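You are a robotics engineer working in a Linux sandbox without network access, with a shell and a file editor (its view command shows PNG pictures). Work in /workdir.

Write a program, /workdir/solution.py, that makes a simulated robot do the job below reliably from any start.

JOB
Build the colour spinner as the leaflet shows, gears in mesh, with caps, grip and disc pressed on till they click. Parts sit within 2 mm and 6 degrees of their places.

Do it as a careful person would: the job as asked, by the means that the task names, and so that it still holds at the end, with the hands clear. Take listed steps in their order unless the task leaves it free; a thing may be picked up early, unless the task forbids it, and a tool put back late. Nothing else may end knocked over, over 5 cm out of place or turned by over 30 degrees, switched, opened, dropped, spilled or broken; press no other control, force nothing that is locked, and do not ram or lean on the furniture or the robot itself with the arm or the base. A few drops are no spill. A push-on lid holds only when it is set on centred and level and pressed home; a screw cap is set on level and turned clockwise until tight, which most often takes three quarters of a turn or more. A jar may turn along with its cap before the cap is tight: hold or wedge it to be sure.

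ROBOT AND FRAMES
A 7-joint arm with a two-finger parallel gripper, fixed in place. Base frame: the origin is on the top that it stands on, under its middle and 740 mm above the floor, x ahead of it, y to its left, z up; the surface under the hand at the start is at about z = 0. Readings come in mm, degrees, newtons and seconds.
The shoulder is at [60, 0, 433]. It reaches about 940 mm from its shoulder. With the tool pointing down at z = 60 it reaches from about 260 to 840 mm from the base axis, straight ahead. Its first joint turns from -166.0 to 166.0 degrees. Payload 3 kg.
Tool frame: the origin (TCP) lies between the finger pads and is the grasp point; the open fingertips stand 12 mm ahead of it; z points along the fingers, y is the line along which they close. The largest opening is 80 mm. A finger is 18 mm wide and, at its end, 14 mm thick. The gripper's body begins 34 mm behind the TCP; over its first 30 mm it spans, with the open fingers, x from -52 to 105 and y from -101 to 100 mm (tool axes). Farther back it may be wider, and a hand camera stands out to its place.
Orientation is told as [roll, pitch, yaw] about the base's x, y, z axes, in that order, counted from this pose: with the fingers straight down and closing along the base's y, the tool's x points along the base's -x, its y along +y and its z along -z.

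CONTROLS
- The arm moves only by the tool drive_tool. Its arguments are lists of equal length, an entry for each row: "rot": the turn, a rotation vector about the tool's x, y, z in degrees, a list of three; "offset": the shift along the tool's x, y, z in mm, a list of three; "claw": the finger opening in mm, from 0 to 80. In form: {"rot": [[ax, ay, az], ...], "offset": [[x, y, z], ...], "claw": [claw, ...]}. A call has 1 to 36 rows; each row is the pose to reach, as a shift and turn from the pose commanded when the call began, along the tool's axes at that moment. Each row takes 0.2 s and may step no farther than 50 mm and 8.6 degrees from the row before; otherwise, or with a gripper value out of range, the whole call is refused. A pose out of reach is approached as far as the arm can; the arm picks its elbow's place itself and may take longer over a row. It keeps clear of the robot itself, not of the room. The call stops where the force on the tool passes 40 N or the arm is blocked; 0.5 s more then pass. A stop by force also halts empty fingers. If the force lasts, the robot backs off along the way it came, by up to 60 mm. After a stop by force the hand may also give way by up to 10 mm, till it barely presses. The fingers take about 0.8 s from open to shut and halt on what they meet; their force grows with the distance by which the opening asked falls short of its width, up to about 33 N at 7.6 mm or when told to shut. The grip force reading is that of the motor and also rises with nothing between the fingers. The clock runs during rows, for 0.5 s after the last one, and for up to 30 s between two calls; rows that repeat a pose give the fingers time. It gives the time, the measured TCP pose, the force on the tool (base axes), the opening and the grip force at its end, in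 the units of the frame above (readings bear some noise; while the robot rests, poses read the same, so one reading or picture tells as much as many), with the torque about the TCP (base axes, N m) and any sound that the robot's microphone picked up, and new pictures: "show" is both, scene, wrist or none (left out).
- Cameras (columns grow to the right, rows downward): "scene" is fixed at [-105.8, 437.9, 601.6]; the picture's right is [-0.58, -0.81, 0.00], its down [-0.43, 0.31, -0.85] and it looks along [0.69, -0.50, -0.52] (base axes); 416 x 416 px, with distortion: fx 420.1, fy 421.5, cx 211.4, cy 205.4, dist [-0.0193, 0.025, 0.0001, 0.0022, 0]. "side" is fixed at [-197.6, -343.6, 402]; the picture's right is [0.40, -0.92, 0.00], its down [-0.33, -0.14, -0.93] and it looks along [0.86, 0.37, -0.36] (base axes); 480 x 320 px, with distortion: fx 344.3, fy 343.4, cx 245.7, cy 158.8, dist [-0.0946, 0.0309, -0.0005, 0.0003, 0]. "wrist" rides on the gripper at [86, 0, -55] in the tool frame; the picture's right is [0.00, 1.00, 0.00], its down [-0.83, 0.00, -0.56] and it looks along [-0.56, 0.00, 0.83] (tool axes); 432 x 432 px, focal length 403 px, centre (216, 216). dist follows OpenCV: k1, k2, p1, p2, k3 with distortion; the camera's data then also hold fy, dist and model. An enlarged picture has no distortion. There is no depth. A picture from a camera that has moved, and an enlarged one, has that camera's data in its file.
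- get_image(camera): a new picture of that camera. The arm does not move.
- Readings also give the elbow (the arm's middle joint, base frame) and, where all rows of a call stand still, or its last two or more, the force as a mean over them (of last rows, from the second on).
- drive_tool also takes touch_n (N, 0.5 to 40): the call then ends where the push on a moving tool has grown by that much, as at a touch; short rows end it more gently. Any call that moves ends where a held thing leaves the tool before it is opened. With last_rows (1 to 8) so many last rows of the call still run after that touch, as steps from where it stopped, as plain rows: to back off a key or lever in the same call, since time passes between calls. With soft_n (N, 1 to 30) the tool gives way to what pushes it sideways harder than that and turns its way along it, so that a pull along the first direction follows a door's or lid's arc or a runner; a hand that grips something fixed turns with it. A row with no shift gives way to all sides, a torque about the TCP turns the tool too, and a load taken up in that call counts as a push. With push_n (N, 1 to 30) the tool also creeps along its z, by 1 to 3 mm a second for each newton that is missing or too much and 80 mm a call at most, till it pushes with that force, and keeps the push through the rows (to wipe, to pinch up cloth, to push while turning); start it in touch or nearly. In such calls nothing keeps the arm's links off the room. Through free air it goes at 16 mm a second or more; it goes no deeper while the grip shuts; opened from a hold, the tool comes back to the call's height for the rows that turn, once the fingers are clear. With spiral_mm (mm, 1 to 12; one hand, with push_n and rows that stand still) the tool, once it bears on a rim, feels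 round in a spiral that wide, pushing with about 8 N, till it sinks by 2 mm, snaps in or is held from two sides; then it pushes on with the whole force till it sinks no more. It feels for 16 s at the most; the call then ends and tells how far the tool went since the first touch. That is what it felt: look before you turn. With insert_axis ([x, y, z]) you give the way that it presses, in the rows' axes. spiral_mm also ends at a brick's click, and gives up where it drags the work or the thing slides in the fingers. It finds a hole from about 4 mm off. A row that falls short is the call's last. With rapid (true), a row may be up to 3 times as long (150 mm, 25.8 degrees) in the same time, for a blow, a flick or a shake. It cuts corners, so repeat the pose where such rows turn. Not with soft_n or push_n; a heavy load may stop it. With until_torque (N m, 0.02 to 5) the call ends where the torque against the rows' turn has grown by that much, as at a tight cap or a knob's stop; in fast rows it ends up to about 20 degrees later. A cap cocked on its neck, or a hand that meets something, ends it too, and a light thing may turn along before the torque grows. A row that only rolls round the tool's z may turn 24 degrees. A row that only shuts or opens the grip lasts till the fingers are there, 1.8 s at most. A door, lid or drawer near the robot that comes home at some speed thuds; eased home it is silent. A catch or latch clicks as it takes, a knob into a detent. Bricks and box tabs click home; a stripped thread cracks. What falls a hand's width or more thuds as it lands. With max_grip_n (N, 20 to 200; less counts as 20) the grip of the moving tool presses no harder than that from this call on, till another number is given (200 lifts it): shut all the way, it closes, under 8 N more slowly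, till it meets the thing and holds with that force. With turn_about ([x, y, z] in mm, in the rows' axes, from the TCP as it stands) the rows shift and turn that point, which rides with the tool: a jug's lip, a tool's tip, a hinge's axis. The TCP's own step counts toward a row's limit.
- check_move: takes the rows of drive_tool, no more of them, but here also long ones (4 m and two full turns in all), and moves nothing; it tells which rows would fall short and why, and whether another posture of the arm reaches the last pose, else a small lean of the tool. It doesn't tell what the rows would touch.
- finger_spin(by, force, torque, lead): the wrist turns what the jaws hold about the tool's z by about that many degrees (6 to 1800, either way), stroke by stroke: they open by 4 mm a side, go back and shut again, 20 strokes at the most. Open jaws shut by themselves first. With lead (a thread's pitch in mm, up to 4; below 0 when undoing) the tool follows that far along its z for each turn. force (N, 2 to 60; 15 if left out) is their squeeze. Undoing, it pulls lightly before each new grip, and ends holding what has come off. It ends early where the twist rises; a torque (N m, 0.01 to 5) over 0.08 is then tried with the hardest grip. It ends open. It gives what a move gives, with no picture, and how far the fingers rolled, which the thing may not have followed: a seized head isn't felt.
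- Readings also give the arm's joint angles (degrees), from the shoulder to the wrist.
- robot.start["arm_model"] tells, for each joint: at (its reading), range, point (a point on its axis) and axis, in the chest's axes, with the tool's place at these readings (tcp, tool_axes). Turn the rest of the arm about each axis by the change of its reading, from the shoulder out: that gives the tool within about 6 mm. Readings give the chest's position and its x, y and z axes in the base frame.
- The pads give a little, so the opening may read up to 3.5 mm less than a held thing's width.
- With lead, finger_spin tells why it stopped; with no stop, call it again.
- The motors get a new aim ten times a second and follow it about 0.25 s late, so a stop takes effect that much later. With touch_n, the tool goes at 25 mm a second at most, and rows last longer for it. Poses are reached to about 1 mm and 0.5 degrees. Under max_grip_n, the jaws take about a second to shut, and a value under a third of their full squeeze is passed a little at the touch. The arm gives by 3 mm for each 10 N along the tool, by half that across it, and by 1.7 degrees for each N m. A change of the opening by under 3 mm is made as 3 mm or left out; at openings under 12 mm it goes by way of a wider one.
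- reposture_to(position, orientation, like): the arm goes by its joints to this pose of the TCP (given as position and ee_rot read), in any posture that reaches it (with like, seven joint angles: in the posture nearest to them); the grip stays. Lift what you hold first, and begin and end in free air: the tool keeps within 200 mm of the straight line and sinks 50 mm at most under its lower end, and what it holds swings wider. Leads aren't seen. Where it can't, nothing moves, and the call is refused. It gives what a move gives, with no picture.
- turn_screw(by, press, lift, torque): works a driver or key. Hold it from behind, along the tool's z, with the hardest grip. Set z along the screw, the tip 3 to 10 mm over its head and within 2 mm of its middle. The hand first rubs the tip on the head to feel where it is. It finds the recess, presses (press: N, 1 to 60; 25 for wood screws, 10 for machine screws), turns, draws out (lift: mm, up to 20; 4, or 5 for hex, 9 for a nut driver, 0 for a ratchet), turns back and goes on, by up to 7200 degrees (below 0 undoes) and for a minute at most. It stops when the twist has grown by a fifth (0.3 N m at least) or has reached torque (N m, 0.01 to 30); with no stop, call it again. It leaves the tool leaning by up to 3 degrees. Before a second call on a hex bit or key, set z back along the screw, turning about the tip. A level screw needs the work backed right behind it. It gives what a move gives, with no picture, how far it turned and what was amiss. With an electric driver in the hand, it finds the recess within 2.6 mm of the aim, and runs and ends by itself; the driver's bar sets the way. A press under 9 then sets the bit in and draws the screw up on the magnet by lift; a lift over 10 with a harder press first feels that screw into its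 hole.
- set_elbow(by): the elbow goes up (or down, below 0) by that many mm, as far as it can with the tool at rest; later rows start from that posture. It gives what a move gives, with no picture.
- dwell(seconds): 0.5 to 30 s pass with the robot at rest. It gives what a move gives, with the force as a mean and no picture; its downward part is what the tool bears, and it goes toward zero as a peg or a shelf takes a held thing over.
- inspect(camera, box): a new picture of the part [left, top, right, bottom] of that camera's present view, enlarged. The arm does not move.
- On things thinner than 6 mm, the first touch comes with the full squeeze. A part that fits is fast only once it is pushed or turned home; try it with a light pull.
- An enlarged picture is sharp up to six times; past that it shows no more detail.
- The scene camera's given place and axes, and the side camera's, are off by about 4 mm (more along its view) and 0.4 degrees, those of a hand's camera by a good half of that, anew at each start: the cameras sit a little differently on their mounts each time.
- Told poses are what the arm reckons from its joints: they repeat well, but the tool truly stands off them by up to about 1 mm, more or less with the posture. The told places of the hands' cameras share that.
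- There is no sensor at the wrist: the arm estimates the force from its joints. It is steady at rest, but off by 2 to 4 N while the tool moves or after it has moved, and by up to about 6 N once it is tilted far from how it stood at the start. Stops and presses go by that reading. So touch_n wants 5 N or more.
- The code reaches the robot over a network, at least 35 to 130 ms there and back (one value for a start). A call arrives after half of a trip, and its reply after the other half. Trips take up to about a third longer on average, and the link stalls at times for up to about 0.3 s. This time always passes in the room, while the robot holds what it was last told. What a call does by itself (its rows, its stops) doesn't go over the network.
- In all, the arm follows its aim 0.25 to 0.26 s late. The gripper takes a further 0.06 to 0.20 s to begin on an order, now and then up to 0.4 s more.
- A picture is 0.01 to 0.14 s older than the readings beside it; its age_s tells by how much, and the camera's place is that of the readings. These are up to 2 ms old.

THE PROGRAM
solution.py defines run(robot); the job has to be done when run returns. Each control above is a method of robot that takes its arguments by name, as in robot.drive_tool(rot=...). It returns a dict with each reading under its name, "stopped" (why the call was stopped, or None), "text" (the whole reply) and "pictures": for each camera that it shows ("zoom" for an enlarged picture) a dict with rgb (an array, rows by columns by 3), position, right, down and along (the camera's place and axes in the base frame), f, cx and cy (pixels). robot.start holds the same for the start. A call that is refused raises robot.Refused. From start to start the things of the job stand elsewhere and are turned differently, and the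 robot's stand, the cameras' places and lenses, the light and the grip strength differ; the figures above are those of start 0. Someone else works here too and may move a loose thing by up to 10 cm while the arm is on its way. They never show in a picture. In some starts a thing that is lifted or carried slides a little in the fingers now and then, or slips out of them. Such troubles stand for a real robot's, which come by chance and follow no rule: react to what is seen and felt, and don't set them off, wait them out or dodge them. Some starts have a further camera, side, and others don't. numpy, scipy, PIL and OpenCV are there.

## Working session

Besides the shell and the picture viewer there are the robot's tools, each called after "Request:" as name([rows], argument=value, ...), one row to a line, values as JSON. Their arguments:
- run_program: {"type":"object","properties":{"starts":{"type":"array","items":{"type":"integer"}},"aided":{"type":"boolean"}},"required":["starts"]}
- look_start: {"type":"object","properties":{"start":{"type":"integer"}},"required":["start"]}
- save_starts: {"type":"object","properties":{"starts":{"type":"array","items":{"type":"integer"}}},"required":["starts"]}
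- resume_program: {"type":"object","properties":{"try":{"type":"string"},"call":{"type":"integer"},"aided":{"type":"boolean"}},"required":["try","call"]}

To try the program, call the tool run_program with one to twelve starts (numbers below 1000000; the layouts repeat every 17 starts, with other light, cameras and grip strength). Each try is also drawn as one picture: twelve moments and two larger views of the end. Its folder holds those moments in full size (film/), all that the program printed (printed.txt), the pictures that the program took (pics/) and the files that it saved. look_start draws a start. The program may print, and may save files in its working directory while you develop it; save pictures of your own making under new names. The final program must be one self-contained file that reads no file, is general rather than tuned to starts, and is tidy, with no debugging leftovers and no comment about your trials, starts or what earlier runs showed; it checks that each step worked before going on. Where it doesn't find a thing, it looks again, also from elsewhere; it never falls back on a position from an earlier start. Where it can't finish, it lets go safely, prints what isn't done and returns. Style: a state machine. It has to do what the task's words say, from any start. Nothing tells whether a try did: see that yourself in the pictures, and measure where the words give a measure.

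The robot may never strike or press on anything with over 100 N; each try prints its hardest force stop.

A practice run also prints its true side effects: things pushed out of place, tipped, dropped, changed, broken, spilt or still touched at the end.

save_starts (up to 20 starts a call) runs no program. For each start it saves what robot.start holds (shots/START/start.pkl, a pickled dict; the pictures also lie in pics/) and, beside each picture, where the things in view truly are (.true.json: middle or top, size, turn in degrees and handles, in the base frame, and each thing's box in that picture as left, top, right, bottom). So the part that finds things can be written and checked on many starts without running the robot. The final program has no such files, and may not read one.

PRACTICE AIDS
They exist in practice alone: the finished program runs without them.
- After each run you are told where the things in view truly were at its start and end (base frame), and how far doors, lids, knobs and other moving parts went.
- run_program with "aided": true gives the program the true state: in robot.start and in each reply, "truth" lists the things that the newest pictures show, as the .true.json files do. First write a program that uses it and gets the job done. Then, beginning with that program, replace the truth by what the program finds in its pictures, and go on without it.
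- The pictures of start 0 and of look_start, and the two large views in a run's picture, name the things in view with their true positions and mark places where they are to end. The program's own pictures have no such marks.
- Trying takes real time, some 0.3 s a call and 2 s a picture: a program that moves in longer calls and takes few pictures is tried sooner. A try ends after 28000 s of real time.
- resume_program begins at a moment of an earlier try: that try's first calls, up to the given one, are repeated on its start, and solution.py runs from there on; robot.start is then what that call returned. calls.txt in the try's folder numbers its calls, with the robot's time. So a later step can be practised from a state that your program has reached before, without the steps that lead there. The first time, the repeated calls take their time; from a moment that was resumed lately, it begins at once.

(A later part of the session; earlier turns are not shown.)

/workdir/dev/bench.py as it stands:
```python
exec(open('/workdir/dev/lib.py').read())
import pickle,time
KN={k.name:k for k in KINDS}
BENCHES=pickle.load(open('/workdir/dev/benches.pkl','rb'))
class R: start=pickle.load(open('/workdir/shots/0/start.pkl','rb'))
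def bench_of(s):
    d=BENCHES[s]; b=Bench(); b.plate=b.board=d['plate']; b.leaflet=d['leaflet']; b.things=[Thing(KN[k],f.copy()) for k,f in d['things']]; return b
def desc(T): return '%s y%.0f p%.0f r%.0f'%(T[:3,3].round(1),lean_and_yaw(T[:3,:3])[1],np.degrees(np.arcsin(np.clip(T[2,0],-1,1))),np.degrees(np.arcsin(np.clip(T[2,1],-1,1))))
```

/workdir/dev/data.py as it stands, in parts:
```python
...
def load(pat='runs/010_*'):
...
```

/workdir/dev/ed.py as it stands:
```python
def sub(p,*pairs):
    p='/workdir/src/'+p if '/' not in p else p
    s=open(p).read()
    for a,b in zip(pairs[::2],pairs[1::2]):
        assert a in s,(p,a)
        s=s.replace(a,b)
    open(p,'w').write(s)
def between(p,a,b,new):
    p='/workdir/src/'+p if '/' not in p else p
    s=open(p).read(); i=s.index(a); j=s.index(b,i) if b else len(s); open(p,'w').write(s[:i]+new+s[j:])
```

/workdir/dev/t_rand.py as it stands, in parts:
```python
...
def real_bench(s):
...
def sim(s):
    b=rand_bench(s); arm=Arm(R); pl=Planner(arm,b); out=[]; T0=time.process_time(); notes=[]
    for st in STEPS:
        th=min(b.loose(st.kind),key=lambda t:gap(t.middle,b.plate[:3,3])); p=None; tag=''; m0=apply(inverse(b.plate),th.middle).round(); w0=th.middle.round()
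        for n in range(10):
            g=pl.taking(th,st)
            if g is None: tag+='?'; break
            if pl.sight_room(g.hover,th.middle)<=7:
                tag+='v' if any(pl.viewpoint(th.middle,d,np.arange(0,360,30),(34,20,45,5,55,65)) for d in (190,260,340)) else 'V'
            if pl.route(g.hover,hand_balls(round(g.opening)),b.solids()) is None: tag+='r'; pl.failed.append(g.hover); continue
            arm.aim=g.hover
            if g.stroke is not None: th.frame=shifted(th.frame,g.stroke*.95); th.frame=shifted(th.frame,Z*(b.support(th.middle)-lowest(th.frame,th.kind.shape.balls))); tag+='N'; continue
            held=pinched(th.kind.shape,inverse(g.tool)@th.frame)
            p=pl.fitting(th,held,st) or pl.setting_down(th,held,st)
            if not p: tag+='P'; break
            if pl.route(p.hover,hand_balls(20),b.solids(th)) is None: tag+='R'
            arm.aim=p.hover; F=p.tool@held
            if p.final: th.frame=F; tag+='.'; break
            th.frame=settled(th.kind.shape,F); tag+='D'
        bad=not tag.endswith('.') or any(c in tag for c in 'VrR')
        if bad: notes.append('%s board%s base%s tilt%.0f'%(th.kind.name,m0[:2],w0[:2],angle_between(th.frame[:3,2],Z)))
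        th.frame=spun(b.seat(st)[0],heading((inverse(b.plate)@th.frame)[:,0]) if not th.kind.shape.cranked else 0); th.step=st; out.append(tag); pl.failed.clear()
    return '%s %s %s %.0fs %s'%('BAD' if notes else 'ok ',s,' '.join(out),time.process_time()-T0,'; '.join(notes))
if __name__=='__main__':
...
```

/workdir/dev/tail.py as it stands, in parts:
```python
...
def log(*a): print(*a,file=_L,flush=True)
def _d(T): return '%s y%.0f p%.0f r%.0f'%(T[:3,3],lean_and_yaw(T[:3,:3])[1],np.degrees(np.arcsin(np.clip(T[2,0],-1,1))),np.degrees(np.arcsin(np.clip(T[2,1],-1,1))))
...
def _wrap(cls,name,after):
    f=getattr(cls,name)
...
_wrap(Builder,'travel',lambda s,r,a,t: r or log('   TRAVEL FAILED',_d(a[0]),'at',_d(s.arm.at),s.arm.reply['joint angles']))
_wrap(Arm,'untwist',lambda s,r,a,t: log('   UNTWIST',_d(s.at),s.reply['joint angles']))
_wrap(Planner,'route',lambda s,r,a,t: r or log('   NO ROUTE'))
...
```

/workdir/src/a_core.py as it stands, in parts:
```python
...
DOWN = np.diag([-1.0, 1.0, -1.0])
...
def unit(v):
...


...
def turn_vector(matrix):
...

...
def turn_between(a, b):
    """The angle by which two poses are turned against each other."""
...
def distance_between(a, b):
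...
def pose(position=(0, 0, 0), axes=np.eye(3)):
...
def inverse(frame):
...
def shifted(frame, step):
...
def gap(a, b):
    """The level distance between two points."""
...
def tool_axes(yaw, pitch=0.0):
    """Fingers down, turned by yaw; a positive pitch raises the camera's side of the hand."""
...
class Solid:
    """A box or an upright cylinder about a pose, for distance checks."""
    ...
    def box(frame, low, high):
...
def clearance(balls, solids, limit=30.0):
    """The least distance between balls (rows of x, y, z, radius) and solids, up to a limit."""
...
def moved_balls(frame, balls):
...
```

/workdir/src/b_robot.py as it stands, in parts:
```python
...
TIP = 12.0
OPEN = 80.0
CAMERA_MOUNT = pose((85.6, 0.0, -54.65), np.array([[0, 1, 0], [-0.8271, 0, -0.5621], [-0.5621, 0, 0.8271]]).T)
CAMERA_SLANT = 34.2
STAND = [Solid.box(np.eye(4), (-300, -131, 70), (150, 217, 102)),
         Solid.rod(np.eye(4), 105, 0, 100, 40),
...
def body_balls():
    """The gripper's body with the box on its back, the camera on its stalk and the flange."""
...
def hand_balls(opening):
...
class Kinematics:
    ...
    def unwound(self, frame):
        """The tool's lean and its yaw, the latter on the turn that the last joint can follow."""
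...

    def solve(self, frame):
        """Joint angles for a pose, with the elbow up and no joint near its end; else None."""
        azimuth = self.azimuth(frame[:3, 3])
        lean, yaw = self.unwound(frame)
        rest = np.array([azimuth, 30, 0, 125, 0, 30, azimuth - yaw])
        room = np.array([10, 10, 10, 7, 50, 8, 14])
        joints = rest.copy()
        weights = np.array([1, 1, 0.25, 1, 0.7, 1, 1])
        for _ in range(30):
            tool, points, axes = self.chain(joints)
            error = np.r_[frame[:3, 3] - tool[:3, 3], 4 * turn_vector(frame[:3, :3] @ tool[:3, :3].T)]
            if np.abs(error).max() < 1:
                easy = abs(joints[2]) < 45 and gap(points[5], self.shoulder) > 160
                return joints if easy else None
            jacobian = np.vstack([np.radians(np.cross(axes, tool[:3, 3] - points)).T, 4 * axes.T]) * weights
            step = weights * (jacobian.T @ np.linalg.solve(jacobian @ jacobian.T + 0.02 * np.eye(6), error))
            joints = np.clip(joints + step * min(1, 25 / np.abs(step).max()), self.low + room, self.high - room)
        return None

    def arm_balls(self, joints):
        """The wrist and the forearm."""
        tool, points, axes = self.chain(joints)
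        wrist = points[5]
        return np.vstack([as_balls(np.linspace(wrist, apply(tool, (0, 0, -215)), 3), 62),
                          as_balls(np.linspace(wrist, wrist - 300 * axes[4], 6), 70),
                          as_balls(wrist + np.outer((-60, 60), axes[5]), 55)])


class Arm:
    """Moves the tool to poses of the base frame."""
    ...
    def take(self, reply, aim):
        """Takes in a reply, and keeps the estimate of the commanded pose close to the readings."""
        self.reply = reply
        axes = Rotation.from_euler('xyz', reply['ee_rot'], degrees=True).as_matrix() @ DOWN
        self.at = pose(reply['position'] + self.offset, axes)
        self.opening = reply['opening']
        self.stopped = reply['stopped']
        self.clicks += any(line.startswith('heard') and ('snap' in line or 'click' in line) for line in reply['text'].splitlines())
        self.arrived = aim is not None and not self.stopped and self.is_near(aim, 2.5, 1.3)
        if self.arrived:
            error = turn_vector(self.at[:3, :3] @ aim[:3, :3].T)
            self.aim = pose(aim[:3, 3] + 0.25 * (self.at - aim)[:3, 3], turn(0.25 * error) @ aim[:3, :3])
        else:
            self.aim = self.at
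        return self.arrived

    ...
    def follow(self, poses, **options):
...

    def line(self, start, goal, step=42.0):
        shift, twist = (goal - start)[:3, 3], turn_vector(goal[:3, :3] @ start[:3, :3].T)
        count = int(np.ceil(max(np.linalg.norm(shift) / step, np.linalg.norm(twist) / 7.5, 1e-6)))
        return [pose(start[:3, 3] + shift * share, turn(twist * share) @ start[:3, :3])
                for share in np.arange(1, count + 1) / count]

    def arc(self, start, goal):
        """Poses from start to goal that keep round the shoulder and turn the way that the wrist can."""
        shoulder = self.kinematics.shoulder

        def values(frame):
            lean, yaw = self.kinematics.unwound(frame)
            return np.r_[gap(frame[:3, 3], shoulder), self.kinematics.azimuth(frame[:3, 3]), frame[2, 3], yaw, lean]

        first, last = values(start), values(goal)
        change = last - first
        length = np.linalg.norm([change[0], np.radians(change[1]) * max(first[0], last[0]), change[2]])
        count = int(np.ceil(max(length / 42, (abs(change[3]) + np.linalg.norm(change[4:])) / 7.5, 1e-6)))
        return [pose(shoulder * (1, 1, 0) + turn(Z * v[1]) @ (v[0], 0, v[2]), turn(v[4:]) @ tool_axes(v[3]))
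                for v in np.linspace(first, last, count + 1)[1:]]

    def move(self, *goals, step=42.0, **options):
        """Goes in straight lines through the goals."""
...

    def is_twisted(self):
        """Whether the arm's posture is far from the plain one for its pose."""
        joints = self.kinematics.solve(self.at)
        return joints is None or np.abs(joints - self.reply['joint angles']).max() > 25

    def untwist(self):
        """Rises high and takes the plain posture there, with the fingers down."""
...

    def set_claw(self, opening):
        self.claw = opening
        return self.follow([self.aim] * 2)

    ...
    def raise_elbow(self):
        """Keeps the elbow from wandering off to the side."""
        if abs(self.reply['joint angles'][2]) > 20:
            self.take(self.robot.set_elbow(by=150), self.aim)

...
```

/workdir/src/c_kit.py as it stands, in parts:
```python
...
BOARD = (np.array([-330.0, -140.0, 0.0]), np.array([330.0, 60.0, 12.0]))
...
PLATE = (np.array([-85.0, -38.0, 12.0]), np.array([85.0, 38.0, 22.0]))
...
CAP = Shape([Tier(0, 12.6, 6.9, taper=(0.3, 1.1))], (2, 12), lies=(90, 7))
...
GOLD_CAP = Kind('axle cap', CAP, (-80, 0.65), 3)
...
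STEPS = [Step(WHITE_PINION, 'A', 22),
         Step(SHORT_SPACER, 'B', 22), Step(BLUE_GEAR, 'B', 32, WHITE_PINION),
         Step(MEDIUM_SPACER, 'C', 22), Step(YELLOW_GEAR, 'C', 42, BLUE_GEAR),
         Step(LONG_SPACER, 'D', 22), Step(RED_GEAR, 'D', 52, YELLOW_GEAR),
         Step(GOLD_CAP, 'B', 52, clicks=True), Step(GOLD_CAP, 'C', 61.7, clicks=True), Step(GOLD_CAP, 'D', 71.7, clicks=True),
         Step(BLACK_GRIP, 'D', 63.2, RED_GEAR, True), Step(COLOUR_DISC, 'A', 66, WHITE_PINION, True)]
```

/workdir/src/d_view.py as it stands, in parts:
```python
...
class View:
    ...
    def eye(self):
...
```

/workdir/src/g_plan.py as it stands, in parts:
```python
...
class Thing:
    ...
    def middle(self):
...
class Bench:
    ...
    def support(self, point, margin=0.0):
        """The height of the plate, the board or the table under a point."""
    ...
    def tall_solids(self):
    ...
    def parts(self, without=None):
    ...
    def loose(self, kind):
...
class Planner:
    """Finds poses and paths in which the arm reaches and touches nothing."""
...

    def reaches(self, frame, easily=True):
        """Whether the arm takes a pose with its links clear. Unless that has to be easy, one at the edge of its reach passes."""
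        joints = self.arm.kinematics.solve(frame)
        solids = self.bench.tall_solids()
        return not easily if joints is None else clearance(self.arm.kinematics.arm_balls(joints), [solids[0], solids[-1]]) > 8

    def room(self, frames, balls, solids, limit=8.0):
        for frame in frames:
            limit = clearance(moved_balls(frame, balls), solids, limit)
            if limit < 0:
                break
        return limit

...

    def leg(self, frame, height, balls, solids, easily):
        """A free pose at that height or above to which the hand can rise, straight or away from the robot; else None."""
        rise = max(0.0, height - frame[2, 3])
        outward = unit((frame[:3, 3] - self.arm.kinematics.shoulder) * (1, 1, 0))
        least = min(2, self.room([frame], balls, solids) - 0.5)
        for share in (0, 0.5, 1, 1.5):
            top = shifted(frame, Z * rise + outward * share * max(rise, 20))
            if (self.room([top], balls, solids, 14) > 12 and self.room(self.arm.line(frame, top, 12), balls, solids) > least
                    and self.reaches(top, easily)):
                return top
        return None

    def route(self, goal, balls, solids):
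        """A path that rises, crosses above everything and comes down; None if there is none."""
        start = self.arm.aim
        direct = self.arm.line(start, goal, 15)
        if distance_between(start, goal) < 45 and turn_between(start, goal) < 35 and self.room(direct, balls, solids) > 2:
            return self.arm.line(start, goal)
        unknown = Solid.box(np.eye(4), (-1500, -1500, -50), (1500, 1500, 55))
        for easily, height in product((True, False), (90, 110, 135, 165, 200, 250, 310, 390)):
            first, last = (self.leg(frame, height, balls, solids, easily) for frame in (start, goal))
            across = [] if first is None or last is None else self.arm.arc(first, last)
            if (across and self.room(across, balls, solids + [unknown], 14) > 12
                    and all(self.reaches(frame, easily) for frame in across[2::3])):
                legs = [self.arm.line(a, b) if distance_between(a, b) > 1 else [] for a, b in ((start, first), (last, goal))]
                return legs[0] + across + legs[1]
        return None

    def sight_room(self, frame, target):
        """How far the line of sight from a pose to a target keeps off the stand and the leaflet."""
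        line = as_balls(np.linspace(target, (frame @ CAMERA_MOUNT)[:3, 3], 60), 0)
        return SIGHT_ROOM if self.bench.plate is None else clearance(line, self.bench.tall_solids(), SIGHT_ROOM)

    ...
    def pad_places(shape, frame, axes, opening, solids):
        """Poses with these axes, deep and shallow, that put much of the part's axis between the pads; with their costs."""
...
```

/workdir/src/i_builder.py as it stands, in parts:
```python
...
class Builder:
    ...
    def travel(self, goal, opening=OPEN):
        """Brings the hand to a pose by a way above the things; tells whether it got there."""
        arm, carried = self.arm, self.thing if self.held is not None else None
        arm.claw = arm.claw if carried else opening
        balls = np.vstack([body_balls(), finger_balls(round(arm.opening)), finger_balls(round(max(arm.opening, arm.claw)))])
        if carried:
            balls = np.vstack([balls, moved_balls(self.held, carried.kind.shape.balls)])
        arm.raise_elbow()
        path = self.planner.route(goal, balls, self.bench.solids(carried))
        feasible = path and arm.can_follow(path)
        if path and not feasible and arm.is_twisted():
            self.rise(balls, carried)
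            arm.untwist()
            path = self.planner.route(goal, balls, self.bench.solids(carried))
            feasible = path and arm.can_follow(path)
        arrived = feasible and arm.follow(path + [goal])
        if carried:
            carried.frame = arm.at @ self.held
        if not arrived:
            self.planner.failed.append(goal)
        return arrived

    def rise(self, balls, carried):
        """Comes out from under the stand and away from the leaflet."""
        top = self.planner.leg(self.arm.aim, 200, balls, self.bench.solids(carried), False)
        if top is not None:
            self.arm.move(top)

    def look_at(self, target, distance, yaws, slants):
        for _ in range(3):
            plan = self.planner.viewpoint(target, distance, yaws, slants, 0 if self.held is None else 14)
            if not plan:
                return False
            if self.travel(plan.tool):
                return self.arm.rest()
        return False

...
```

```bash
cd /workdir && for s in 84 74; do grep -n "upright crank\|sight crank\|held crank gear\|spiral" runs/019_start$s/log.txt | cut -c1-210; echo; done; grep -n "TRAVEL FAILED" runs/019_start71/log.txt | head -3 | cut -c1-200; sed -n '395,410p' runs/019_start71/calls.txt | cut -c1-200; tail -12 runs/019_start71/log.txt | cut -c1-200
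```

```text
77:   #175 drive {'push_n': 10, 'spiral_mm': 4} t195 [405.9, 317.0, 54.0] F [-1.8, -0.6, 0.2] op 21.8 the tool went since the first touch: [1.2, -2.7, 0.1] | stopped in row 10: it sank and bears again, or is he
150:   v39 held crank gear q0.56 moved [-0.1 -0.   0.8] turned [-0.4  0.4 -0.1]  1.1s
162:   v41 upright crank gear q0.60 [52.  -0.1 51.5] tilt0.8 spin0.9  0.6s
282:   v62 sight crank gear q0.65 True
290:   v63 upright crank grip q0.85 [69.3  0.2 63.9] tilt0.2 spin45.1  0.2s

143:   v39 held crank gear q0.64 moved [-0.2 -0.3  1.2] turned [0.3 1.6 0. ]  1.0s
152:   v41 upright crank gear q0.62 [51.6 -0.2 51.3] tilt1.2 spin-1.3  0.6s
242:   v58 sight crank gear q0.66 True
250:   v59 upright crank grip q0.84 [69.5 -1.  61.8] tilt0.7 spin98.3  0.2s
268:   #411 drive {'push_n': 10, 'spiral_mm': 4} t508 [545.8, -62.3, 81.8] F [-0.4, 0.3, -0.2] op 50.9 the tool went since the first touch: [-2.6, -2.7, -4.7] | stopped in row 10: it sank and bears again, or is

395 487.7 s dwell
396 487.8 s inspect
397 489.5 s drive_tool
398 492.5 s drive_tool
399 493.6 s drive_tool
400 494.6 s drive_tool
401 495.7 s drive_tool
402 497.4 s check_move
403 502.3 s drive_tool
404 503.4 s dwell
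405 503.5 s inspect
406 506.2 s set_elbow
407 506.6 s check_move
408 507.8 s drive_tool
409 509.1 s drive_tool
410 510.2 s dwell
   CHECK 617 would fall short: row 5, 6, 7, 8, 9, 10, 11 (row 5: joint 5, 6 at its end (1 is at the shoulder); short by 30.0 mm and 1.0 degrees; another posture of the arm reaches the last pose)
   REFUSED 620 reposture_to it found no way there; nothing moved
   plan setting_down [ 508.6 -486.2   28.7] y31 p-35 r-0 c16 0.3s
   #622 set_e {'by': 150} t649 [352.6, -210.5, 330.6] F [0.5, -2.6, -1.4] op 14.0 out of reach, approached as far as the arm can: row 1
   CHECK 623 would fall short: row 5, 6, 7, 8, 9, 10, 11 (row 5: joint 5, 6 at its end (1 is at the shoulder); short by 30.0 mm and 1.0 degrees; another posture of the arm reaches the last pose)
   REFUSED 626 reposture_to it found no way there; nothing moved
   plan setting_down [ 508.6 -486.2   28.7] y31 p-35 r-0 c16 0.3s
   #628 set_e {'by': 150} t653 [352.6, -210.5, 330.6] F [0.5, -2.6, -1.3] op 14.0 out of reach, approached as far as the arm can: row 1
   CHECK 629 would fall short: row 5, 6, 7, 8, 9, 10, 11 (row 5: joint 5, 6 at its end (1 is at the shoulder); short by 30.0 mm and 1.0 degrees; another posture of the arm reaches the last pose)
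   REFUSED 632 reposture_to it found no way there; nothing moved
   #634 set_e {'by': 150} t656 [352.6, -210.5, 330.6] F [0.5, -2.6, -1.4] op 14.0 out of reach, approached as far as the arm can: row 1
> END #636 t657 cpu108 
```

```bash
cd /workdir && cat dev/build.sh; cat > dev/x2.py <<'EOF'

def run(robot):
    arm=Arm(robot); K=arm.kinematics; arm.claw=0
    def show(tag): print(tag,_d(arm.at),np.round(arm.reply['joint angles']),arm.stopped and arm.stopped[:60])
    show('start'); print('plain',K.solve(arm.at)); print([l for l in robot.start['text'].split('\n') if 'allow' in l])
    arm.move(shifted(arm.aim,Z*130)); show('up')
    for name,fr,like in (('same like',arm.at,True),('down like',pose((400,-250,350),tool_axes(30)),True),('down',pose((400,-250,350),tool_axes(30)),False)):
        j=K.solve(fr); k={'like':j.tolist()} if like and j is not None else {}
        e=Rotation.from_matrix(fr[:3,:3]@DOWN).as_euler('xyz',degrees=True)
        try: arm.take(robot.reposture_to(position=fr[:3,3].tolist(),orientation=e.tolist(),**k),fr); show(name)
        except robot.Refused as ex: print(name,'refused',j,ex)
EOF
dev/build.sh dev dev/x2.py
```

```text
#!/bin/bash
cd /workdir; cat src/*.py > solution.py; [ "$1" = final ] || cat dev/tail.py >> solution.py; [ -n "$2" ] && cat $2 >> solution.py; python3 -m py_compile solution.py && rm -rf __pycache__
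```

Request:
resume_program(try="019_start71", call=404)

```text
start 71: the program ran to its end; ended at 505 s after 4 calls; force stops 0; side effects: gear knob is still touched; picture: runs/020_start71/film.png
truly, at the start (base frame, mm): gear plate middle [343.0, -357.0, 46.0], turned 135.0 degrees; tall pinion middle [409.0, -265.0, 38.0], turned 50.0 degrees; short spacer middle [607.0, -439.0, 17.0], turned -96.0 degrees; medium spacer middle [194.0, -227.0, 22.0], turned 90.0 degrees; long spacer middle [509.0, -472.0, 27.0], turned 61.0 degrees; double gear middle [545.0, -561.0, 22.0], turned -173.0 degrees; double gear middle [152.0, -180.0, 22.0], turned 135.0 degrees; crank gear middle [106.0, -252.0, 13.0], turned 109.0 degrees; axle cap middle [660.0, -436.0, 7.0], turned -21.0 degrees; axle cap middle [186.0, -365.0, 7.0], turned -43.0 degrees; axle cap middle [262.0, -24.0, 7.0], turned 170.0 degrees; crank grip middle [259.0, -289.0, 20.0], turned -99.0 degrees; colour disc middle [490.0, -366.0, 18.0], turned 135.0 degrees; gear project board middle [371.0, -329.0, 10.0], turned 135.0 degrees; colour spinner leaflet middle [216.0, -604.0, 133.0], turned 135.0 degrees
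truly, at the end (base frame, mm): gear plate middle [343.0, -357.0, 46.0], turned 135.0 degrees; tall pinion middle [380.0, -393.0, 48.0], turned 50.0 degrees; short spacer middle [355.0, -369.0, 27.0], turned -30.0 degrees; medium spacer middle [330.0, -344.0, 32.0], turned 149.0 degrees; long spacer middle [306.0, -320.0, 37.0], turned 109.0 degrees; double gear middle [355.0, -369.0, 42.0], turned -175.0 degrees; double gear middle [330.0, -345.0, 52.0], turned 131.0 degrees; crank gear middle [306.0, -320.0, 65.0], turned 135.0 degrees; axle cap middle [355.0, -369.0, 58.0], turned -19.0 degrees; crank grip middle [355.0, -219.0, 200.0], turned -164.0 degrees; colour disc middle [490.0, -366.0, 18.0], turned 135.0 degrees; gear project board middle [371.0, -329.0, 10.0], turned 135.0 degrees; colour spinner leaflet middle [216.0, -604.0, 133.0], turned 135.0 degrees
start [ 348.9 -223.1   75.6] y31 p-32 r-0 [ -96.   53.   30.  129. -149.  -14.   43.] None
plain [ -69.4   31.6   25.3  145.9   94.2   18.1 -172.5]
[]
up [ 348.1 -223.2  205. ] y31 p-32 r-0 [ -92.   28.   29.  138. -138.  -28.   44.] None
same like refused [ -52.1    0.4    9.1  159.3   72.4   31.8 -140.8] it found no way there; nothing moved
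down like refused [-36.3 -15.1   0.  148.3   0.   46.8 -66.3] it found no way there; nothing moved
down refused [-36.3 -15.1   0.  148.3   0.   46.8 -66.3] it found no way there; nothing moved
```

```bash
cd /workdir && python3 - <<'EOF'
exec(open('dev/ed.py').read())
between('b_robot.py','    def is_twisted(self):','    def set_claw','''    def joint_path(self, start, first, last):
        """Poses from start on that the tool passes while the joints go evenly from their first angles to their last."""
        chain, poses = self.kinematics.chain, [start]
        error = (start - chain(first)[0])[:3, 3]
        count = int(np.ceil(np.abs((last - first) * (1.5, 1.5, 1, 1.5, 1, 1, 1)).max() / 6 + 1e-6))
        for share in np.arange(1, count + 1) / count:
            poses += self.line(poses[-1], shifted(chain(first + share * (last - first))[0], (1 - share) * error))
        return poses[1:]

    def twist(self):
        """How far the wrist is wound away from the plain posture for its pose."""
        plain = self.kinematics.solve(self.at)
        return abs(self.reply['joint angles'][4] - (0 if plain is None else plain[4]))

    def unwind(self):
        """Takes the plain posture high above the table. The wrist is kept bent while it is wound back."""
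        self.move(shifted(self.aim, Z * max(0, 200 - self.aim[2, 3])))
        for _ in range(3):
            joints = np.array(self.reply['joint angles'])
            roll = np.clip(joints[6] + joints[4], -170, 80)
            bent = np.array([joints[0], 0, 0, 135, joints[4], 30 if joints[5] > -5 else -24, np.clip(joints[6], -190, 100)])
            wound = np.r_[bent[:4], 0, bent[5], roll]
            for last in (bent, wound, np.r_[wound[:5], 45, roll]):
                self.follow(self.joint_path(self.aim, np.array(self.reply['joint angles']), last))
            if self.twist() < 25:
                break

''')
sub('i_builder.py','arm.is_twisted()','arm.twist() > 25','arm.untwist()','arm.unwind()')
sub('dev/tail.py',"_wrap(Arm,'untwist'","_wrap(Arm,'unwind'")
EOF
cat > dev/x2.py <<'EOF'

def run(robot):
    arm=Arm(robot); K=arm.kinematics; arm.claw=0
    def show(tag): print(tag,_d(arm.at),np.round(arm.reply['joint angles']),arm.stopped and arm.stopped[:60])
    show('start')
    f=Arm.follow
    def g(s,p,**k): r=f(s,p,**k); show('%d rows minz %.0f'%(len(p),min(q[2,3] for q in p))); return r
    Arm.follow=g
    arm.unwind()
EOF
dev/build.sh dev dev/x2.py
```

```text
(no output)
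```

Request:
resume_program(try="019_start71", call=404)

```text
start 71: the program ran to its end; ended at 516 s after 4 calls; force stops 0; side effects: gear knob is still touched; picture: runs/021_start71/film.png
truly, at the start (base frame, mm): gear plate middle [343.0, -357.0, 46.0], turned 135.0 degrees; tall pinion middle [409.0, -265.0, 38.0], turned 50.0 degrees; short spacer middle [607.0, -439.0, 17.0], turned -96.0 degrees; medium spacer middle [194.0, -227.0, 22.0], turned 90.0 degrees; long spacer middle [509.0, -472.0, 27.0], turned 61.0 degrees; double gear middle [545.0, -561.0, 22.0], turned -173.0 degrees; double gear middle [152.0, -180.0, 22.0], turned 135.0 degrees; crank gear middle [106.0, -252.0, 13.0], turned 109.0 degrees; axle cap middle [660.0, -436.0, 7.0], turned -21.0 degrees; axle cap middle [186.0, -365.0, 7.0], turned -43.0 degrees; axle cap middle [262.0, -24.0, 7.0], turned 170.0 degrees; crank grip middle [259.0, -289.0, 20.0], turned -99.0 degrees; colour disc middle [490.0, -366.0, 18.0], turned 135.0 degrees; gear project board middle [371.0, -329.0, 10.0], turned 135.0 degrees; colour spinner leaflet middle [216.0, -604.0, 133.0], turned 135.0 degrees
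truly, at the end (base frame, mm): gear plate middle [343.0, -357.0, 46.0], turned 135.0 degrees; tall pinion middle [380.0, -393.0, 48.0], turned 50.0 degrees; medium spacer middle [330.0, -344.0, 32.0], turned 149.0 degrees; long spacer middle [306.0, -320.0, 37.0], turned 109.0 degrees; double gear middle [355.0, -369.0, 42.0], turned -175.0 degrees; double gear middle [330.0, -345.0, 52.0], turned 131.0 degrees; crank gear middle [306.0, -320.0, 65.0], turned 135.0 degrees; axle cap middle [306.0, -320.0, 78.0], turned -7.0 degrees; axle cap middle [355.0, -369.0, 58.0], turned -19.0 degrees; axle cap middle [331.0, -345.0, 68.0], turned 169.0 degrees; crank grip middle [40.0, -499.0, 321.0], turned 163.0 degrees; colour disc middle [490.0, -366.0, 18.0], turned 135.0 degrees; colour spinner leaflet middle [216.0, -604.0, 133.0], turned 135.0 degrees
start [ 348.9 -223.1   75.6] y31 p-32 r-0 [ -96.   53.   30.  129. -149.  -14.   43.] None
3 rows minz 117 [ 348.5 -223.3  200.4] y31 p-32 r0 [ -93.   28.   30.  138. -138.  -27.   44.] None
12 rows minz 205 [ 145.8 -438.5  338.1] y7 p-11 r-28 [-102.    0.    8.  135. -137.  -24.   43.] None
23 rows minz 347 [  30.4 -636.5  544.1] y1 p4 r-69 [-97.   0.   4. 135.  -0. -24. -94.] None
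12 rows minz 329 [  35.8 -499.1  329.8] y1 p0 r0 [-93.  -0.   0. 135.  -0.  45. -94.] None
```

```bash
cd /workdir && python3 - <<'EOF'
exec(open('dev/ed.py').read())
between('b_robot.py','    def joint_path(self','    def set_claw','')
between('b_robot.py','    def solve(self, frame):','    def arm_balls','''    def solve(self, frame, near=None):
        """Joint angles for a pose, or None. Unless near given angles, they make the plain posture, clear of all stops."""
        azimuth = self.azimuth(frame[:3, 3])
        if near is None:
            joints, room = np.array([azimuth, 30, 0, 125, 0, 30, azimuth - self.unwound(frame)[1]]), JOINT_ROOM
        else:
            joints, room = np.array(near), 0
        weights = np.array([1, 1, 0.25, 1, 0.7, 1, 1])
        for _ in range(30):
            tool, points, axes = self.chain(joints)
            error = np.r_[frame[:3, 3] - tool[:3, 3], 4 * turn_vector(frame[:3, :3] @ tool[:3, :3].T)]
            if np.abs(error).max() < 1:
                plain = abs(joints[2]) < 45 and gap(points[5], self.shoulder) > 160
                return joints if plain or near is not None else None
            jacobian = np.vstack([np.radians(np.cross(axes, tool[:3, 3] - points)).T, 4 * axes.T]) * weights
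            step = weights * (jacobian.T @ np.linalg.solve(jacobian @ jacobian.T + 0.02 * np.eye(6), error))
            joints = np.clip(joints + step * min(1, 25 / np.abs(step).max()), self.low + room, self.high - room)
        return None

    def sweep(self, corners):
        """The postures and poses, a row apart, that the arm passes as its joints go evenly through some postures."""
        postures = np.vstack([np.linspace(a, b, int(np.abs(b - a).max()) + 2) for a, b in zip(corners, corners[1:])])
        poses, rows = [self.chain(joints)[0] for joints in postures], [0]
        for index, frame in enumerate(poses):
            if distance_between(poses[rows[-1]], frame) > ROW_SHIFT or turn_between(poses[rows[-1]], frame) > ROW_TURN:
                rows.append(index - 1)
        rows = rows[1:] + [len(poses) - 1]
        return postures[rows], [poses[index] for index in rows]

''')
sub('b_robot.py','OPEN = 80.0\n','OPEN = 80.0\nROW_SHIFT, ROW_TURN = 42.0, 7.5\nJOINT_ROOM = np.array([10, 10, 10, 7, 50, 8, 14])\n',
'step=42.0','step=ROW_SHIFT','np.linalg.norm(twist) / 7.5','np.linalg.norm(twist) / ROW_TURN','length / 42,','length / ROW_SHIFT,','np.linalg.norm(change[4:])) / 7.5','np.linalg.norm(change[4:])) / ROW_TURN',
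"        self.opening = reply['opening']\n        self.stopped = reply['stopped']\n","        self.joints, self.opening, self.stopped = reply['joint angles'], reply['opening'], reply['stopped']\n",
"abs(self.reply['joint angles'][2]) > 20","abs(self.joints[2]) > 20")
between('g_plan.py','    def reaches(self','    def room(','''    def links_clear(self, joints):
        solids = self.bench.tall_solids()
        return clearance(self.arm.kinematics.arm_balls(joints), [solids[0], solids[-1]]) > 8

    def reaches(self, frame, easily=True):
        """Whether the arm takes a pose with its links clear. Unless that has to be easy, one at the edge of its reach passes."""
        joints = self.arm.kinematics.solve(frame)
        return not easily if joints is None else self.links_clear(joints)

''')
between('g_plan.py','    def route(self','    def sight_room','''    def joint_crossing(self, first, last, lifted=False):
        """Poses that the joints sweep on their way to the plain posture, which undoes any winding of the wrist."""
        kinematics = self.arm.kinematics
        begin, end = kinematics.solve(first, self.arm.joints), kinematics.solve(last)
        if begin is None or end is None:
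            return None
        postures, poses = kinematics.sweep([begin] + [np.r_[begin[0], 0, 0, 135, begin[4:]]] * lifted + [end])
        return poses if all(map(self.links_clear, postures)) else None

    def lifted_crossing(self, first, last):
        return self.joint_crossing(first, last, lifted=True)

    def arc_crossing(self, first, last):
        poses = self.arm.arc(first, last)
        return poses if all(self.reaches(frame, False) for frame in poses[2::3]) else None

    def routes(self, goal, balls, solids):
        """Free paths to a pose, the best first. Those to a far pose rise, cross above everything and come down."""
        start, line = self.arm.aim, self.arm.line
        near = distance_between(start, goal) < 45 and turn_between(start, goal) < 35
        if near and self.room(line(start, goal, 15), balls, solids) > 2:
            yield line(start, goal)
        unknown = Solid.box(np.eye(4), (-1500, -1500, -50), (1500, 1500, 55))
        for crossing in (self.joint_crossing, self.arc_crossing, self.lifted_crossing):
            for height in (90, 110, 135, 165, 200, 250, 310, 390):
                first, last = (self.leg(frame, height, balls, solids) for frame in (start, goal))
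                across = first is not None and last is not None and crossing(first, last)
                if across and self.room(across, balls, solids + [unknown], 14) > 12:
                    up, down = (line(a, b) if distance_between(a, b) > 1 else [] for a, b in ((start, first), (last, goal)))
                    yield up + across + down
                    break

''')
between('g_plan.py','    def leg(self','    def joint_crossing','''    def leg(self, frame, height, balls, solids):
        """A free pose at that height or above to which the hand can rise, straight or away from the robot; else None."""
        rise = max(0.0, height - frame[2, 3])
        outward = unit((frame[:3, 3] - self.arm.kinematics.shoulder) * (1, 1, 0))
        least = min(2, self.room([frame], balls, solids) - 0.5)
        tops = [shifted(frame, Z * rise + outward * share * max(rise, 20)) for share in (0, 0.5, 1, 1.5)]
        for easily, top in product((True, False), tops):
            if (self.room([top], balls, solids, 14) > 12 and self.room(self.arm.line(frame, top, 12), balls, solids) > least
                    and self.reaches(top, easily)):
                return top
        return None

''')
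between('i_builder.py','        path = self.planner.route(goal','        if carried:\n            carried.frame','''        path = next(filter(arm.can_follow, self.planner.routes(goal, balls, self.bench.solids(carried))), None)
        arrived = path is not None and arm.follow(path + [goal])
''')
between('i_builder.py','    def rise(self','    def look_at','')
sub('dev/tail.py',"_wrap(Arm,'unwind',lambda s,r,a,t: log('   UNTWIST',_d(s.at),s.reply['joint angles']))\n_wrap(Planner,'route',lambda s,r,a,t: r or log('   NO ROUTE'))\n",
'''def _tw(s,r,a,t):
    j=s.arm.kinematics.solve(s.arm.at)
    if r and (j is None or np.abs(j-s.arm.joints).max()>30): log('   TWISTED',_d(s.arm.at),np.round(s.arm.joints),j)
_wrap(Builder,'travel',_tw)
for _n in('arc_crossing','lifted_crossing'): _wrap(Planner,_n,lambda s,r,a,t,n=_n: r and log('   ROUTE',n,_d(a[0]),'>',_d(a[1])))
''')
sub('dev/t_rand.py',"pl.route(g.hover,hand_balls(round(g.opening)),b.solids()) is None","route(g.hover,hand_balls(round(g.opening)),b.solids()) is None","pl.route(p.hover,hand_balls(20),b.solids(th)) is None","route(p.hover,hand_balls(20),b.solids(th)) is None",
"    for st in STEPS:\n","""    stat=Counter()
    def route(goal,balls,solids):
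        used=['d']
        for n in ('joint_crossing','arc_crossing','lifted_crossing'):
            setattr(pl,n,lambda *a,n=n,**k:(k or used.append(n[0]),getattr(Planner,n)(pl,*a,**k))[1])
        r=next(pl.routes(goal,balls,solids),None); stat[used[-1] if r else 'none']+=1
        if r:
            stat['rows']+=len(r); P=[arm.aim]+r
            assert max(distance_between(x,y) for x,y in zip(P,P[1:]))<49 and max(turn_between(x,y) for x,y in zip(P,P[1:]))<8.5
            arm.joints=arm.kinematics.solve(goal)
        return r
    for st in STEPS:
""","'; '.join(notes))","'; '.join(notes))+' '+str(dict(stat))")
EOF
grep -n "ROUTE\|UNTWIST\|TRAVEL" dev/an.py; OMP_NUM_THREADS=1 timeout 570 python3 dev/t_rand.py 0-17
```

```text
21:            if re.search(r'REFUSED|UNTWIST|hardest|passed its|CHECK|FAILED|NO ROUTE|NOT TRACKED|Traceback|Error|spiral|thud|blocked|force passed|left the|plan grasp None|setting_down None',l): bad=True
BAD 0 . . . . . . . . . ? D. . 37s axle cap board[279.  70.] base[ 216. -130.] tilt0 {'j': 24, 'rows': 212}
ok  1 D. . . . . . . . . . DD. . 23s  {'j': 29, 'rows': 318, 'd': 1}
ok  2 . . . . . . . . v. . DD. . 23s  {'j': 27, 'rows': 268, 'd': 1}
ok  3 . . . . . . . . . . DD. . 23s  {'j': 27, 'rows': 262, 'd': 1}
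ok  4 . . . . . . . . . NND. DD. . 31s  {'j': 29, 'rows': 290, 'd': 3}
ok  5 . . . . . . . . . D. DD. . 28s  {'j': 28, 'rows': 231, 'd': 2}
ok  6 . . . . . . . . . . D. . 21s  {'j': 25, 'rows': 213, 'd': 1}
ok  7 . . . . . . . . . . D. . 19s  {'j': 26, 'rows': 267}
ok  8 . . . . D. . . . . . DD. . 23s  {'j': 28, 'rows': 244, 'd': 2}
ok  9 . . . . . . . . . . D. . 18s  {'j': 26, 'rows': 230}
ok  10 DD. . . . . . . . . . DD. . 26s  {'j': 31, 'rows': 338, 'd': 1}
ok  11 . . . . . . . . D. . DD. . 22s  {'j': 28, 'rows': 254, 'd': 2}
ok  12 . . . . . . . . . . D. . 23s  {'j': 26, 'rows': 242}
ok  13 . . . . . . . . . D. DD. . 31s  {'j': 29, 'rows': 278, 'd': 1}
ok  14 DD. . . . . . . . . . D. . 20s  {'j': 29, 'rows': 316, 'd': 1}
ok  15 . . . . . . . . . D. . . 19s  {'j': 25, 'rows': 259, 'd': 1}
ok  16 . . . . . . . . . vD. DD. . 30s  {'j': 30, 'rows': 295}
```

```bash
cd /workdir && awk '/axle cap on axle D/{f=1} f' runs/014_start0/log.txt | grep -v "set_e\|plate moved" | head -16 | cut -c1-180; cat > /tmp/t3.py <<'EOF'
exec(open('/workdir/dev/t_rand.py').read().rsplit("\nif __name",1)[0])
D=pickle.load(open('/workdir/runs/019_start68/views.pkl','rb')); print(inverse(D['plate'])@D['leaflet'])
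D=pickle.load(open('/workdir/runs/014_start0/views.pkl','rb')); print(inverse(D['plate'])@D['leaflet'])
EOF
python3 /tmp/t3.py; ls runs/019_start68/film | head -20
```

```text
> APPROACH #314 t404 cpu73 axle cap on axle D
   plan grasp [ 217.6 -137.    16. ] y-81 p20 r-0 c55 2.3s
   v56 loose axle cap q0.74 [278.7  75.   -0. ] tilt0.1 spin179.2 truth-fit [-0.5  0.5  0.7] 0.5s
   plan grasp [ 216.6 -137.    16. ] y-81 p20 r-0 c54 2.2s
> GRASP #318 t411 cpu78 
   #320 drive {'touch_n': 8} t418 [216.9, -136.8, 16.1] F [0.9, 0.7, 0.0] op 20.4 
> CARRY #323 t422 cpu78 
   plan fitting [449.  -66.1  87.5] y-51 p20 r0 c2 0.1s
   v57 held axle cap q0.75 moved [-0.6  0.2  1.5] turned [-0.2  0.2 -0.1] truth-fit [-0.2  0.7  1.1] 0.2s
   v58 sight axle tip q0.78 True
   plan fitting [448.4 -66.7  89.2] y-51 p20 r-0 c0 0.0s
> INSERT #328 t426 cpu78 
   #332 drive {'touch_n': 16.0} t431 [449.5, -66.4, 88.9] F [-0.9, 0.9, 3.2] op 12.9 
> PRESS #332 t431 cpu78 
   #333 drive {'push_n': 30.0} t434 [449.9, -67.5, 83.1] F [-3.7, 3.9, 29.7] op 13.1 heard: snap
> VERIFY #337 t438 cpu78 
[[  1.     0.07   0.    77.32]
 [ -0.07   1.     0.   151.15]
 [  0.     0.     1.    -0.01]
 [  0.     0.     0.     1.  ]]
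[[  1.     0.06   0.    75.39]
 [ -0.06   1.     0.   152.64]
 [  0.     0.     1.    -0.01]
 [  0.     0.     0.     1.  ]]
00_0s.png
01_24s.png
02_47s.png
03_69s.png
04_100s.png
05_126s.png
06_148s.png
07_186s.png
08_231s.png
09_288s.png
10_357s.png
11_427s.png
```

View /workdir/runs/019_start68/film.png

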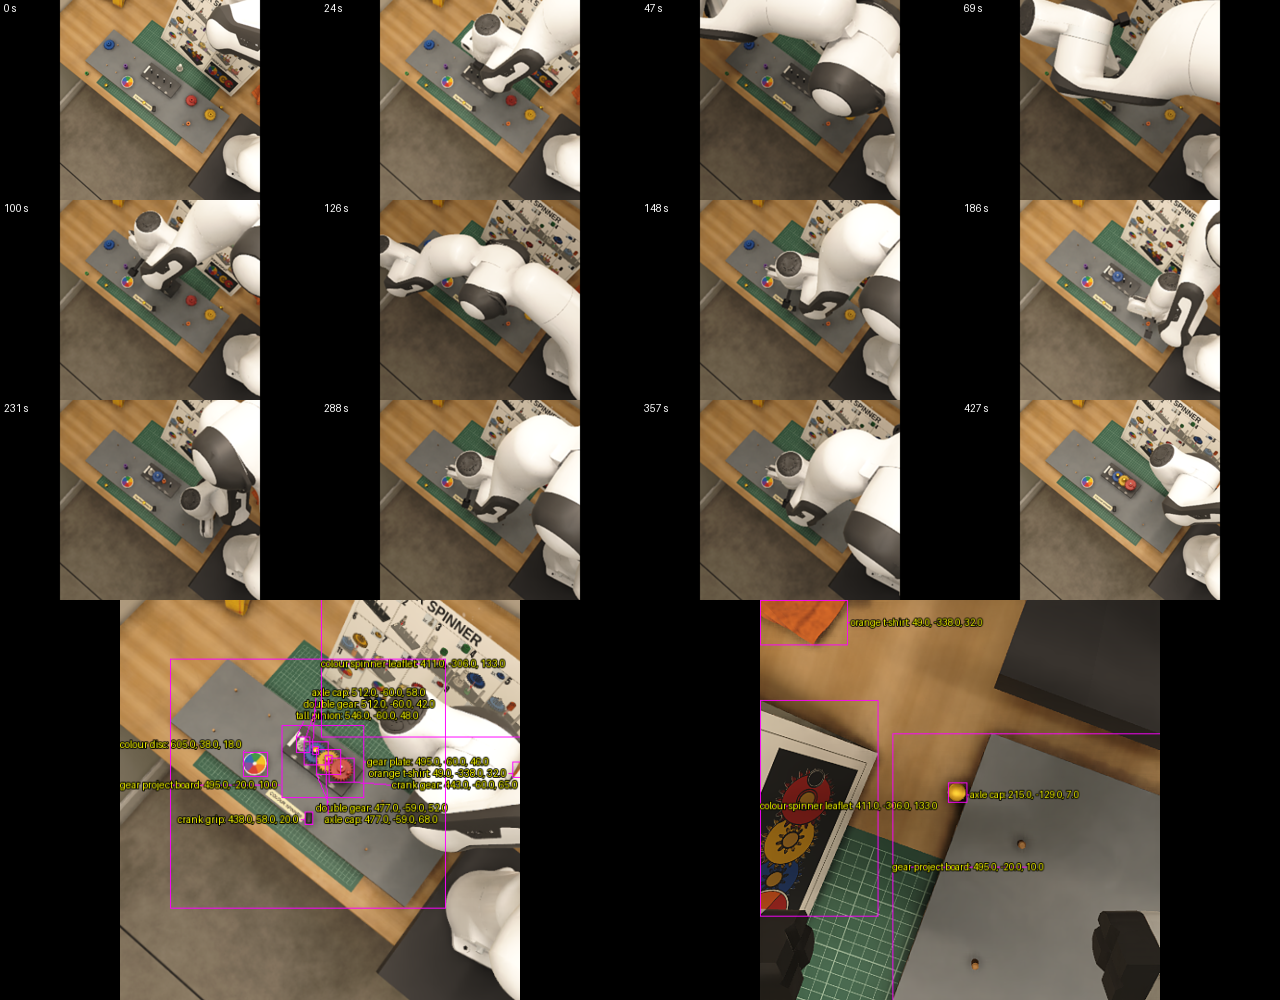

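```bash
cd /workdir && cat > /tmp/t4.py <<'EOF'
exec(open('/workdir/dev/t_rand.py').read().rsplit("\nif __name",1)[0])
b=real_bench(0); arm=Arm(R); pl=Planner(arm,b); K=arm.kinematics
th=min(b.loose(GOLD_CAP),key=lambda t:t.middle[0]); b.things=[th]; print(th.middle)
tall=b.tall_solids()
for pitch in (10,15,20,25,30,35,40,50):
    row=[]
    for yaw in (-110,-100,-90,-80,-70,-60,-50,-40):
        ax=tool_axes(yaw,pitch); T=pose((*th.middle[:2],16),ax); j=K.solve(T)
        body=[clearance(moved_balls(T,body_balls()),[s],99) for s in (tall[0],tall[-1])]
        arm_='  -- --' if j is None else '%4.0f%3.0f'%tuple(clearance(K.arm_balls(j),[s],99) for s in (tall[0],tall[-1]))
        H=T@pose(-Z*55); jh=K.solve(H)
        pp=pl.pad_places(CAP,th.frame,ax,21,b.solids(th))
        row.append('%3.0f%3.0f%s%s%d'%(*body,arm_,' h' if jh is not None and pl.links_clear(jh) else ' -',len(pp)))
    print(pitch,'|'.join(row))
EOF
python3 /tmp/t4.py
```

```text
[ 216.43 -129.53    6.35]
10 -19 20  -- -- -0|-19 20  -- -- -3|-16 20  -- -- -3| -4 20  -- -- -3|  7 21  -- -- -0|  3 24  -- -- -0| -7 22  -- -- -0|-15  9  -- -- -0
15 -18 15  -- -- -0|-18 15  71 43 h2|-11 15  72 43 h3| -0 15  73 44 -2| 11 16  73 47 -0|  9 19  74 51 -0| -2 16  73 57 -0|-10 -0  73 63 -0
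20 -18 10  -- -- h0|-18 10  84 24 h2| -5 10  90 24 h3|  5 10  88 26 h2| 16 11  85 30 h0| 13 15  82 36 h0|  4  6  81 43 h0| -3 -7  80 51 h0
25 -19  6  80 10 h0|-15  6  86  6 h2| -2  6  94  6 -2|  9  6  94  8 h2| 19  7  91 13 h0| 18  6  90 20 h0|  9 -2  88 28 h0|  2-14  87 39 h0
30 -19  0  82 -7 -0|-11 -0  90-13 -2|  2 -0  94-12 -2| 13  0  94-10 -2| 23 -1  94 -5 -0| 22 -4  95  3 -0| 15 -9  94 14 h0| 10-19  94 27 h0
35 -17 -9  85-21 -0| -7-11  92-31 -2|  7-11  92-31 -3| 17 -9  94-29 -2| 27-12  97-22 -0| 28-14  99-13 -0| 22-15  99 -1 -0| 18-25  99 14 h0
40 -15-18  87-32 -0| -2-23  90-50 -2| 11-23  93-50 -2| 20-21  97-47 -2| 30-24  99-40 -0| 33-25  99-29 -0| 29-23  99-15 -0| 26-30  99  1 -0
50  -5-33  87-35 -0|  5-46  92-58 -2| 18-46  98-85 -3| 27-44  99-82 -2| 36-45  99-73 -0| 44-44  99-61 -0| 42-41  99-44 -0| 41-41  99-25 -0
```

```bash
cd /workdir && cat > /tmp/t5.py <<'EOF'
exec(open('/workdir/dev/t_rand.py').read().rsplit("\nif __name",1)[0])
rows=[]
foot=Solid.box(np.eye(4),(-300,-131,-10),(150,217,102))
for s in range(17):
    b=real_bench(s)
    for t in b.things:
        bl=moved_balls(t.frame,t.kind.shape.balls)
        rows.append((s,t.kind.name,clearance(bl,[b.tall_solids()[-1]],200),clearance(bl,[foot],200),clearance(bl,b.parts(t),200),clearance(bl,[Solid.box(b.plate,*PLATE)],200),clearance(moved_balls(shifted(t.frame,Z),t.kind.shape.balls),[Solid.box(b.plate,*BOARD)],200) if t.middle[2]-t.kind.shape.height/2<5 and b.support(t.middle)<5 else 99))
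for i,n in enumerate(('leaflet','stand','parts','plate','board')): print(n,[(r[0],r[1],round(r[2+i])) for r in sorted(rows,key=lambda r:r[2+i])[:7]])
EOF
python3 /tmp/t5.py
```

```text
leaflet [(14, 'tall pinion', 17), (15, 'crank gear', 18), (8, 'crank gear', 22), (0, 'tall pinion', 28), (14, 'crank gear', 33), (3, 'axle cap', 35), (16, 'crank gear', 38)]
stand [(16, 'axle cap', 1), (2, 'axle cap', 2), (4, 'axle cap', 6), (15, 'axle cap', 24), (11, 'yellow gear', 24), (3, 'yellow gear', 26), (11, 'axle cap', 35)]
parts [(5, 'axle cap', 22), (5, 'colour disc', 22), (5, 'axle cap', 22), (9, 'axle cap', 23), (9, 'yellow gear', 23), (6, 'axle cap', 23), (6, 'long spacer', 23)]
plate [(3, 'crank grip', 8), (2, 'crank grip', 10), (5, 'crank grip', 17), (12, 'axle cap', 21), (2, 'tall pinion', 23), (15, 'tall pinion', 25), (8, 'tall pinion', 29)]
board [(11, 'axle cap', 1), (7, 'short spacer', 1), (15, 'long spacer', 2), (4, 'axle cap', 2), (1, 'crank grip', 3), (0, 'axle cap', 3), (14, 'long spacer', 4)]
```

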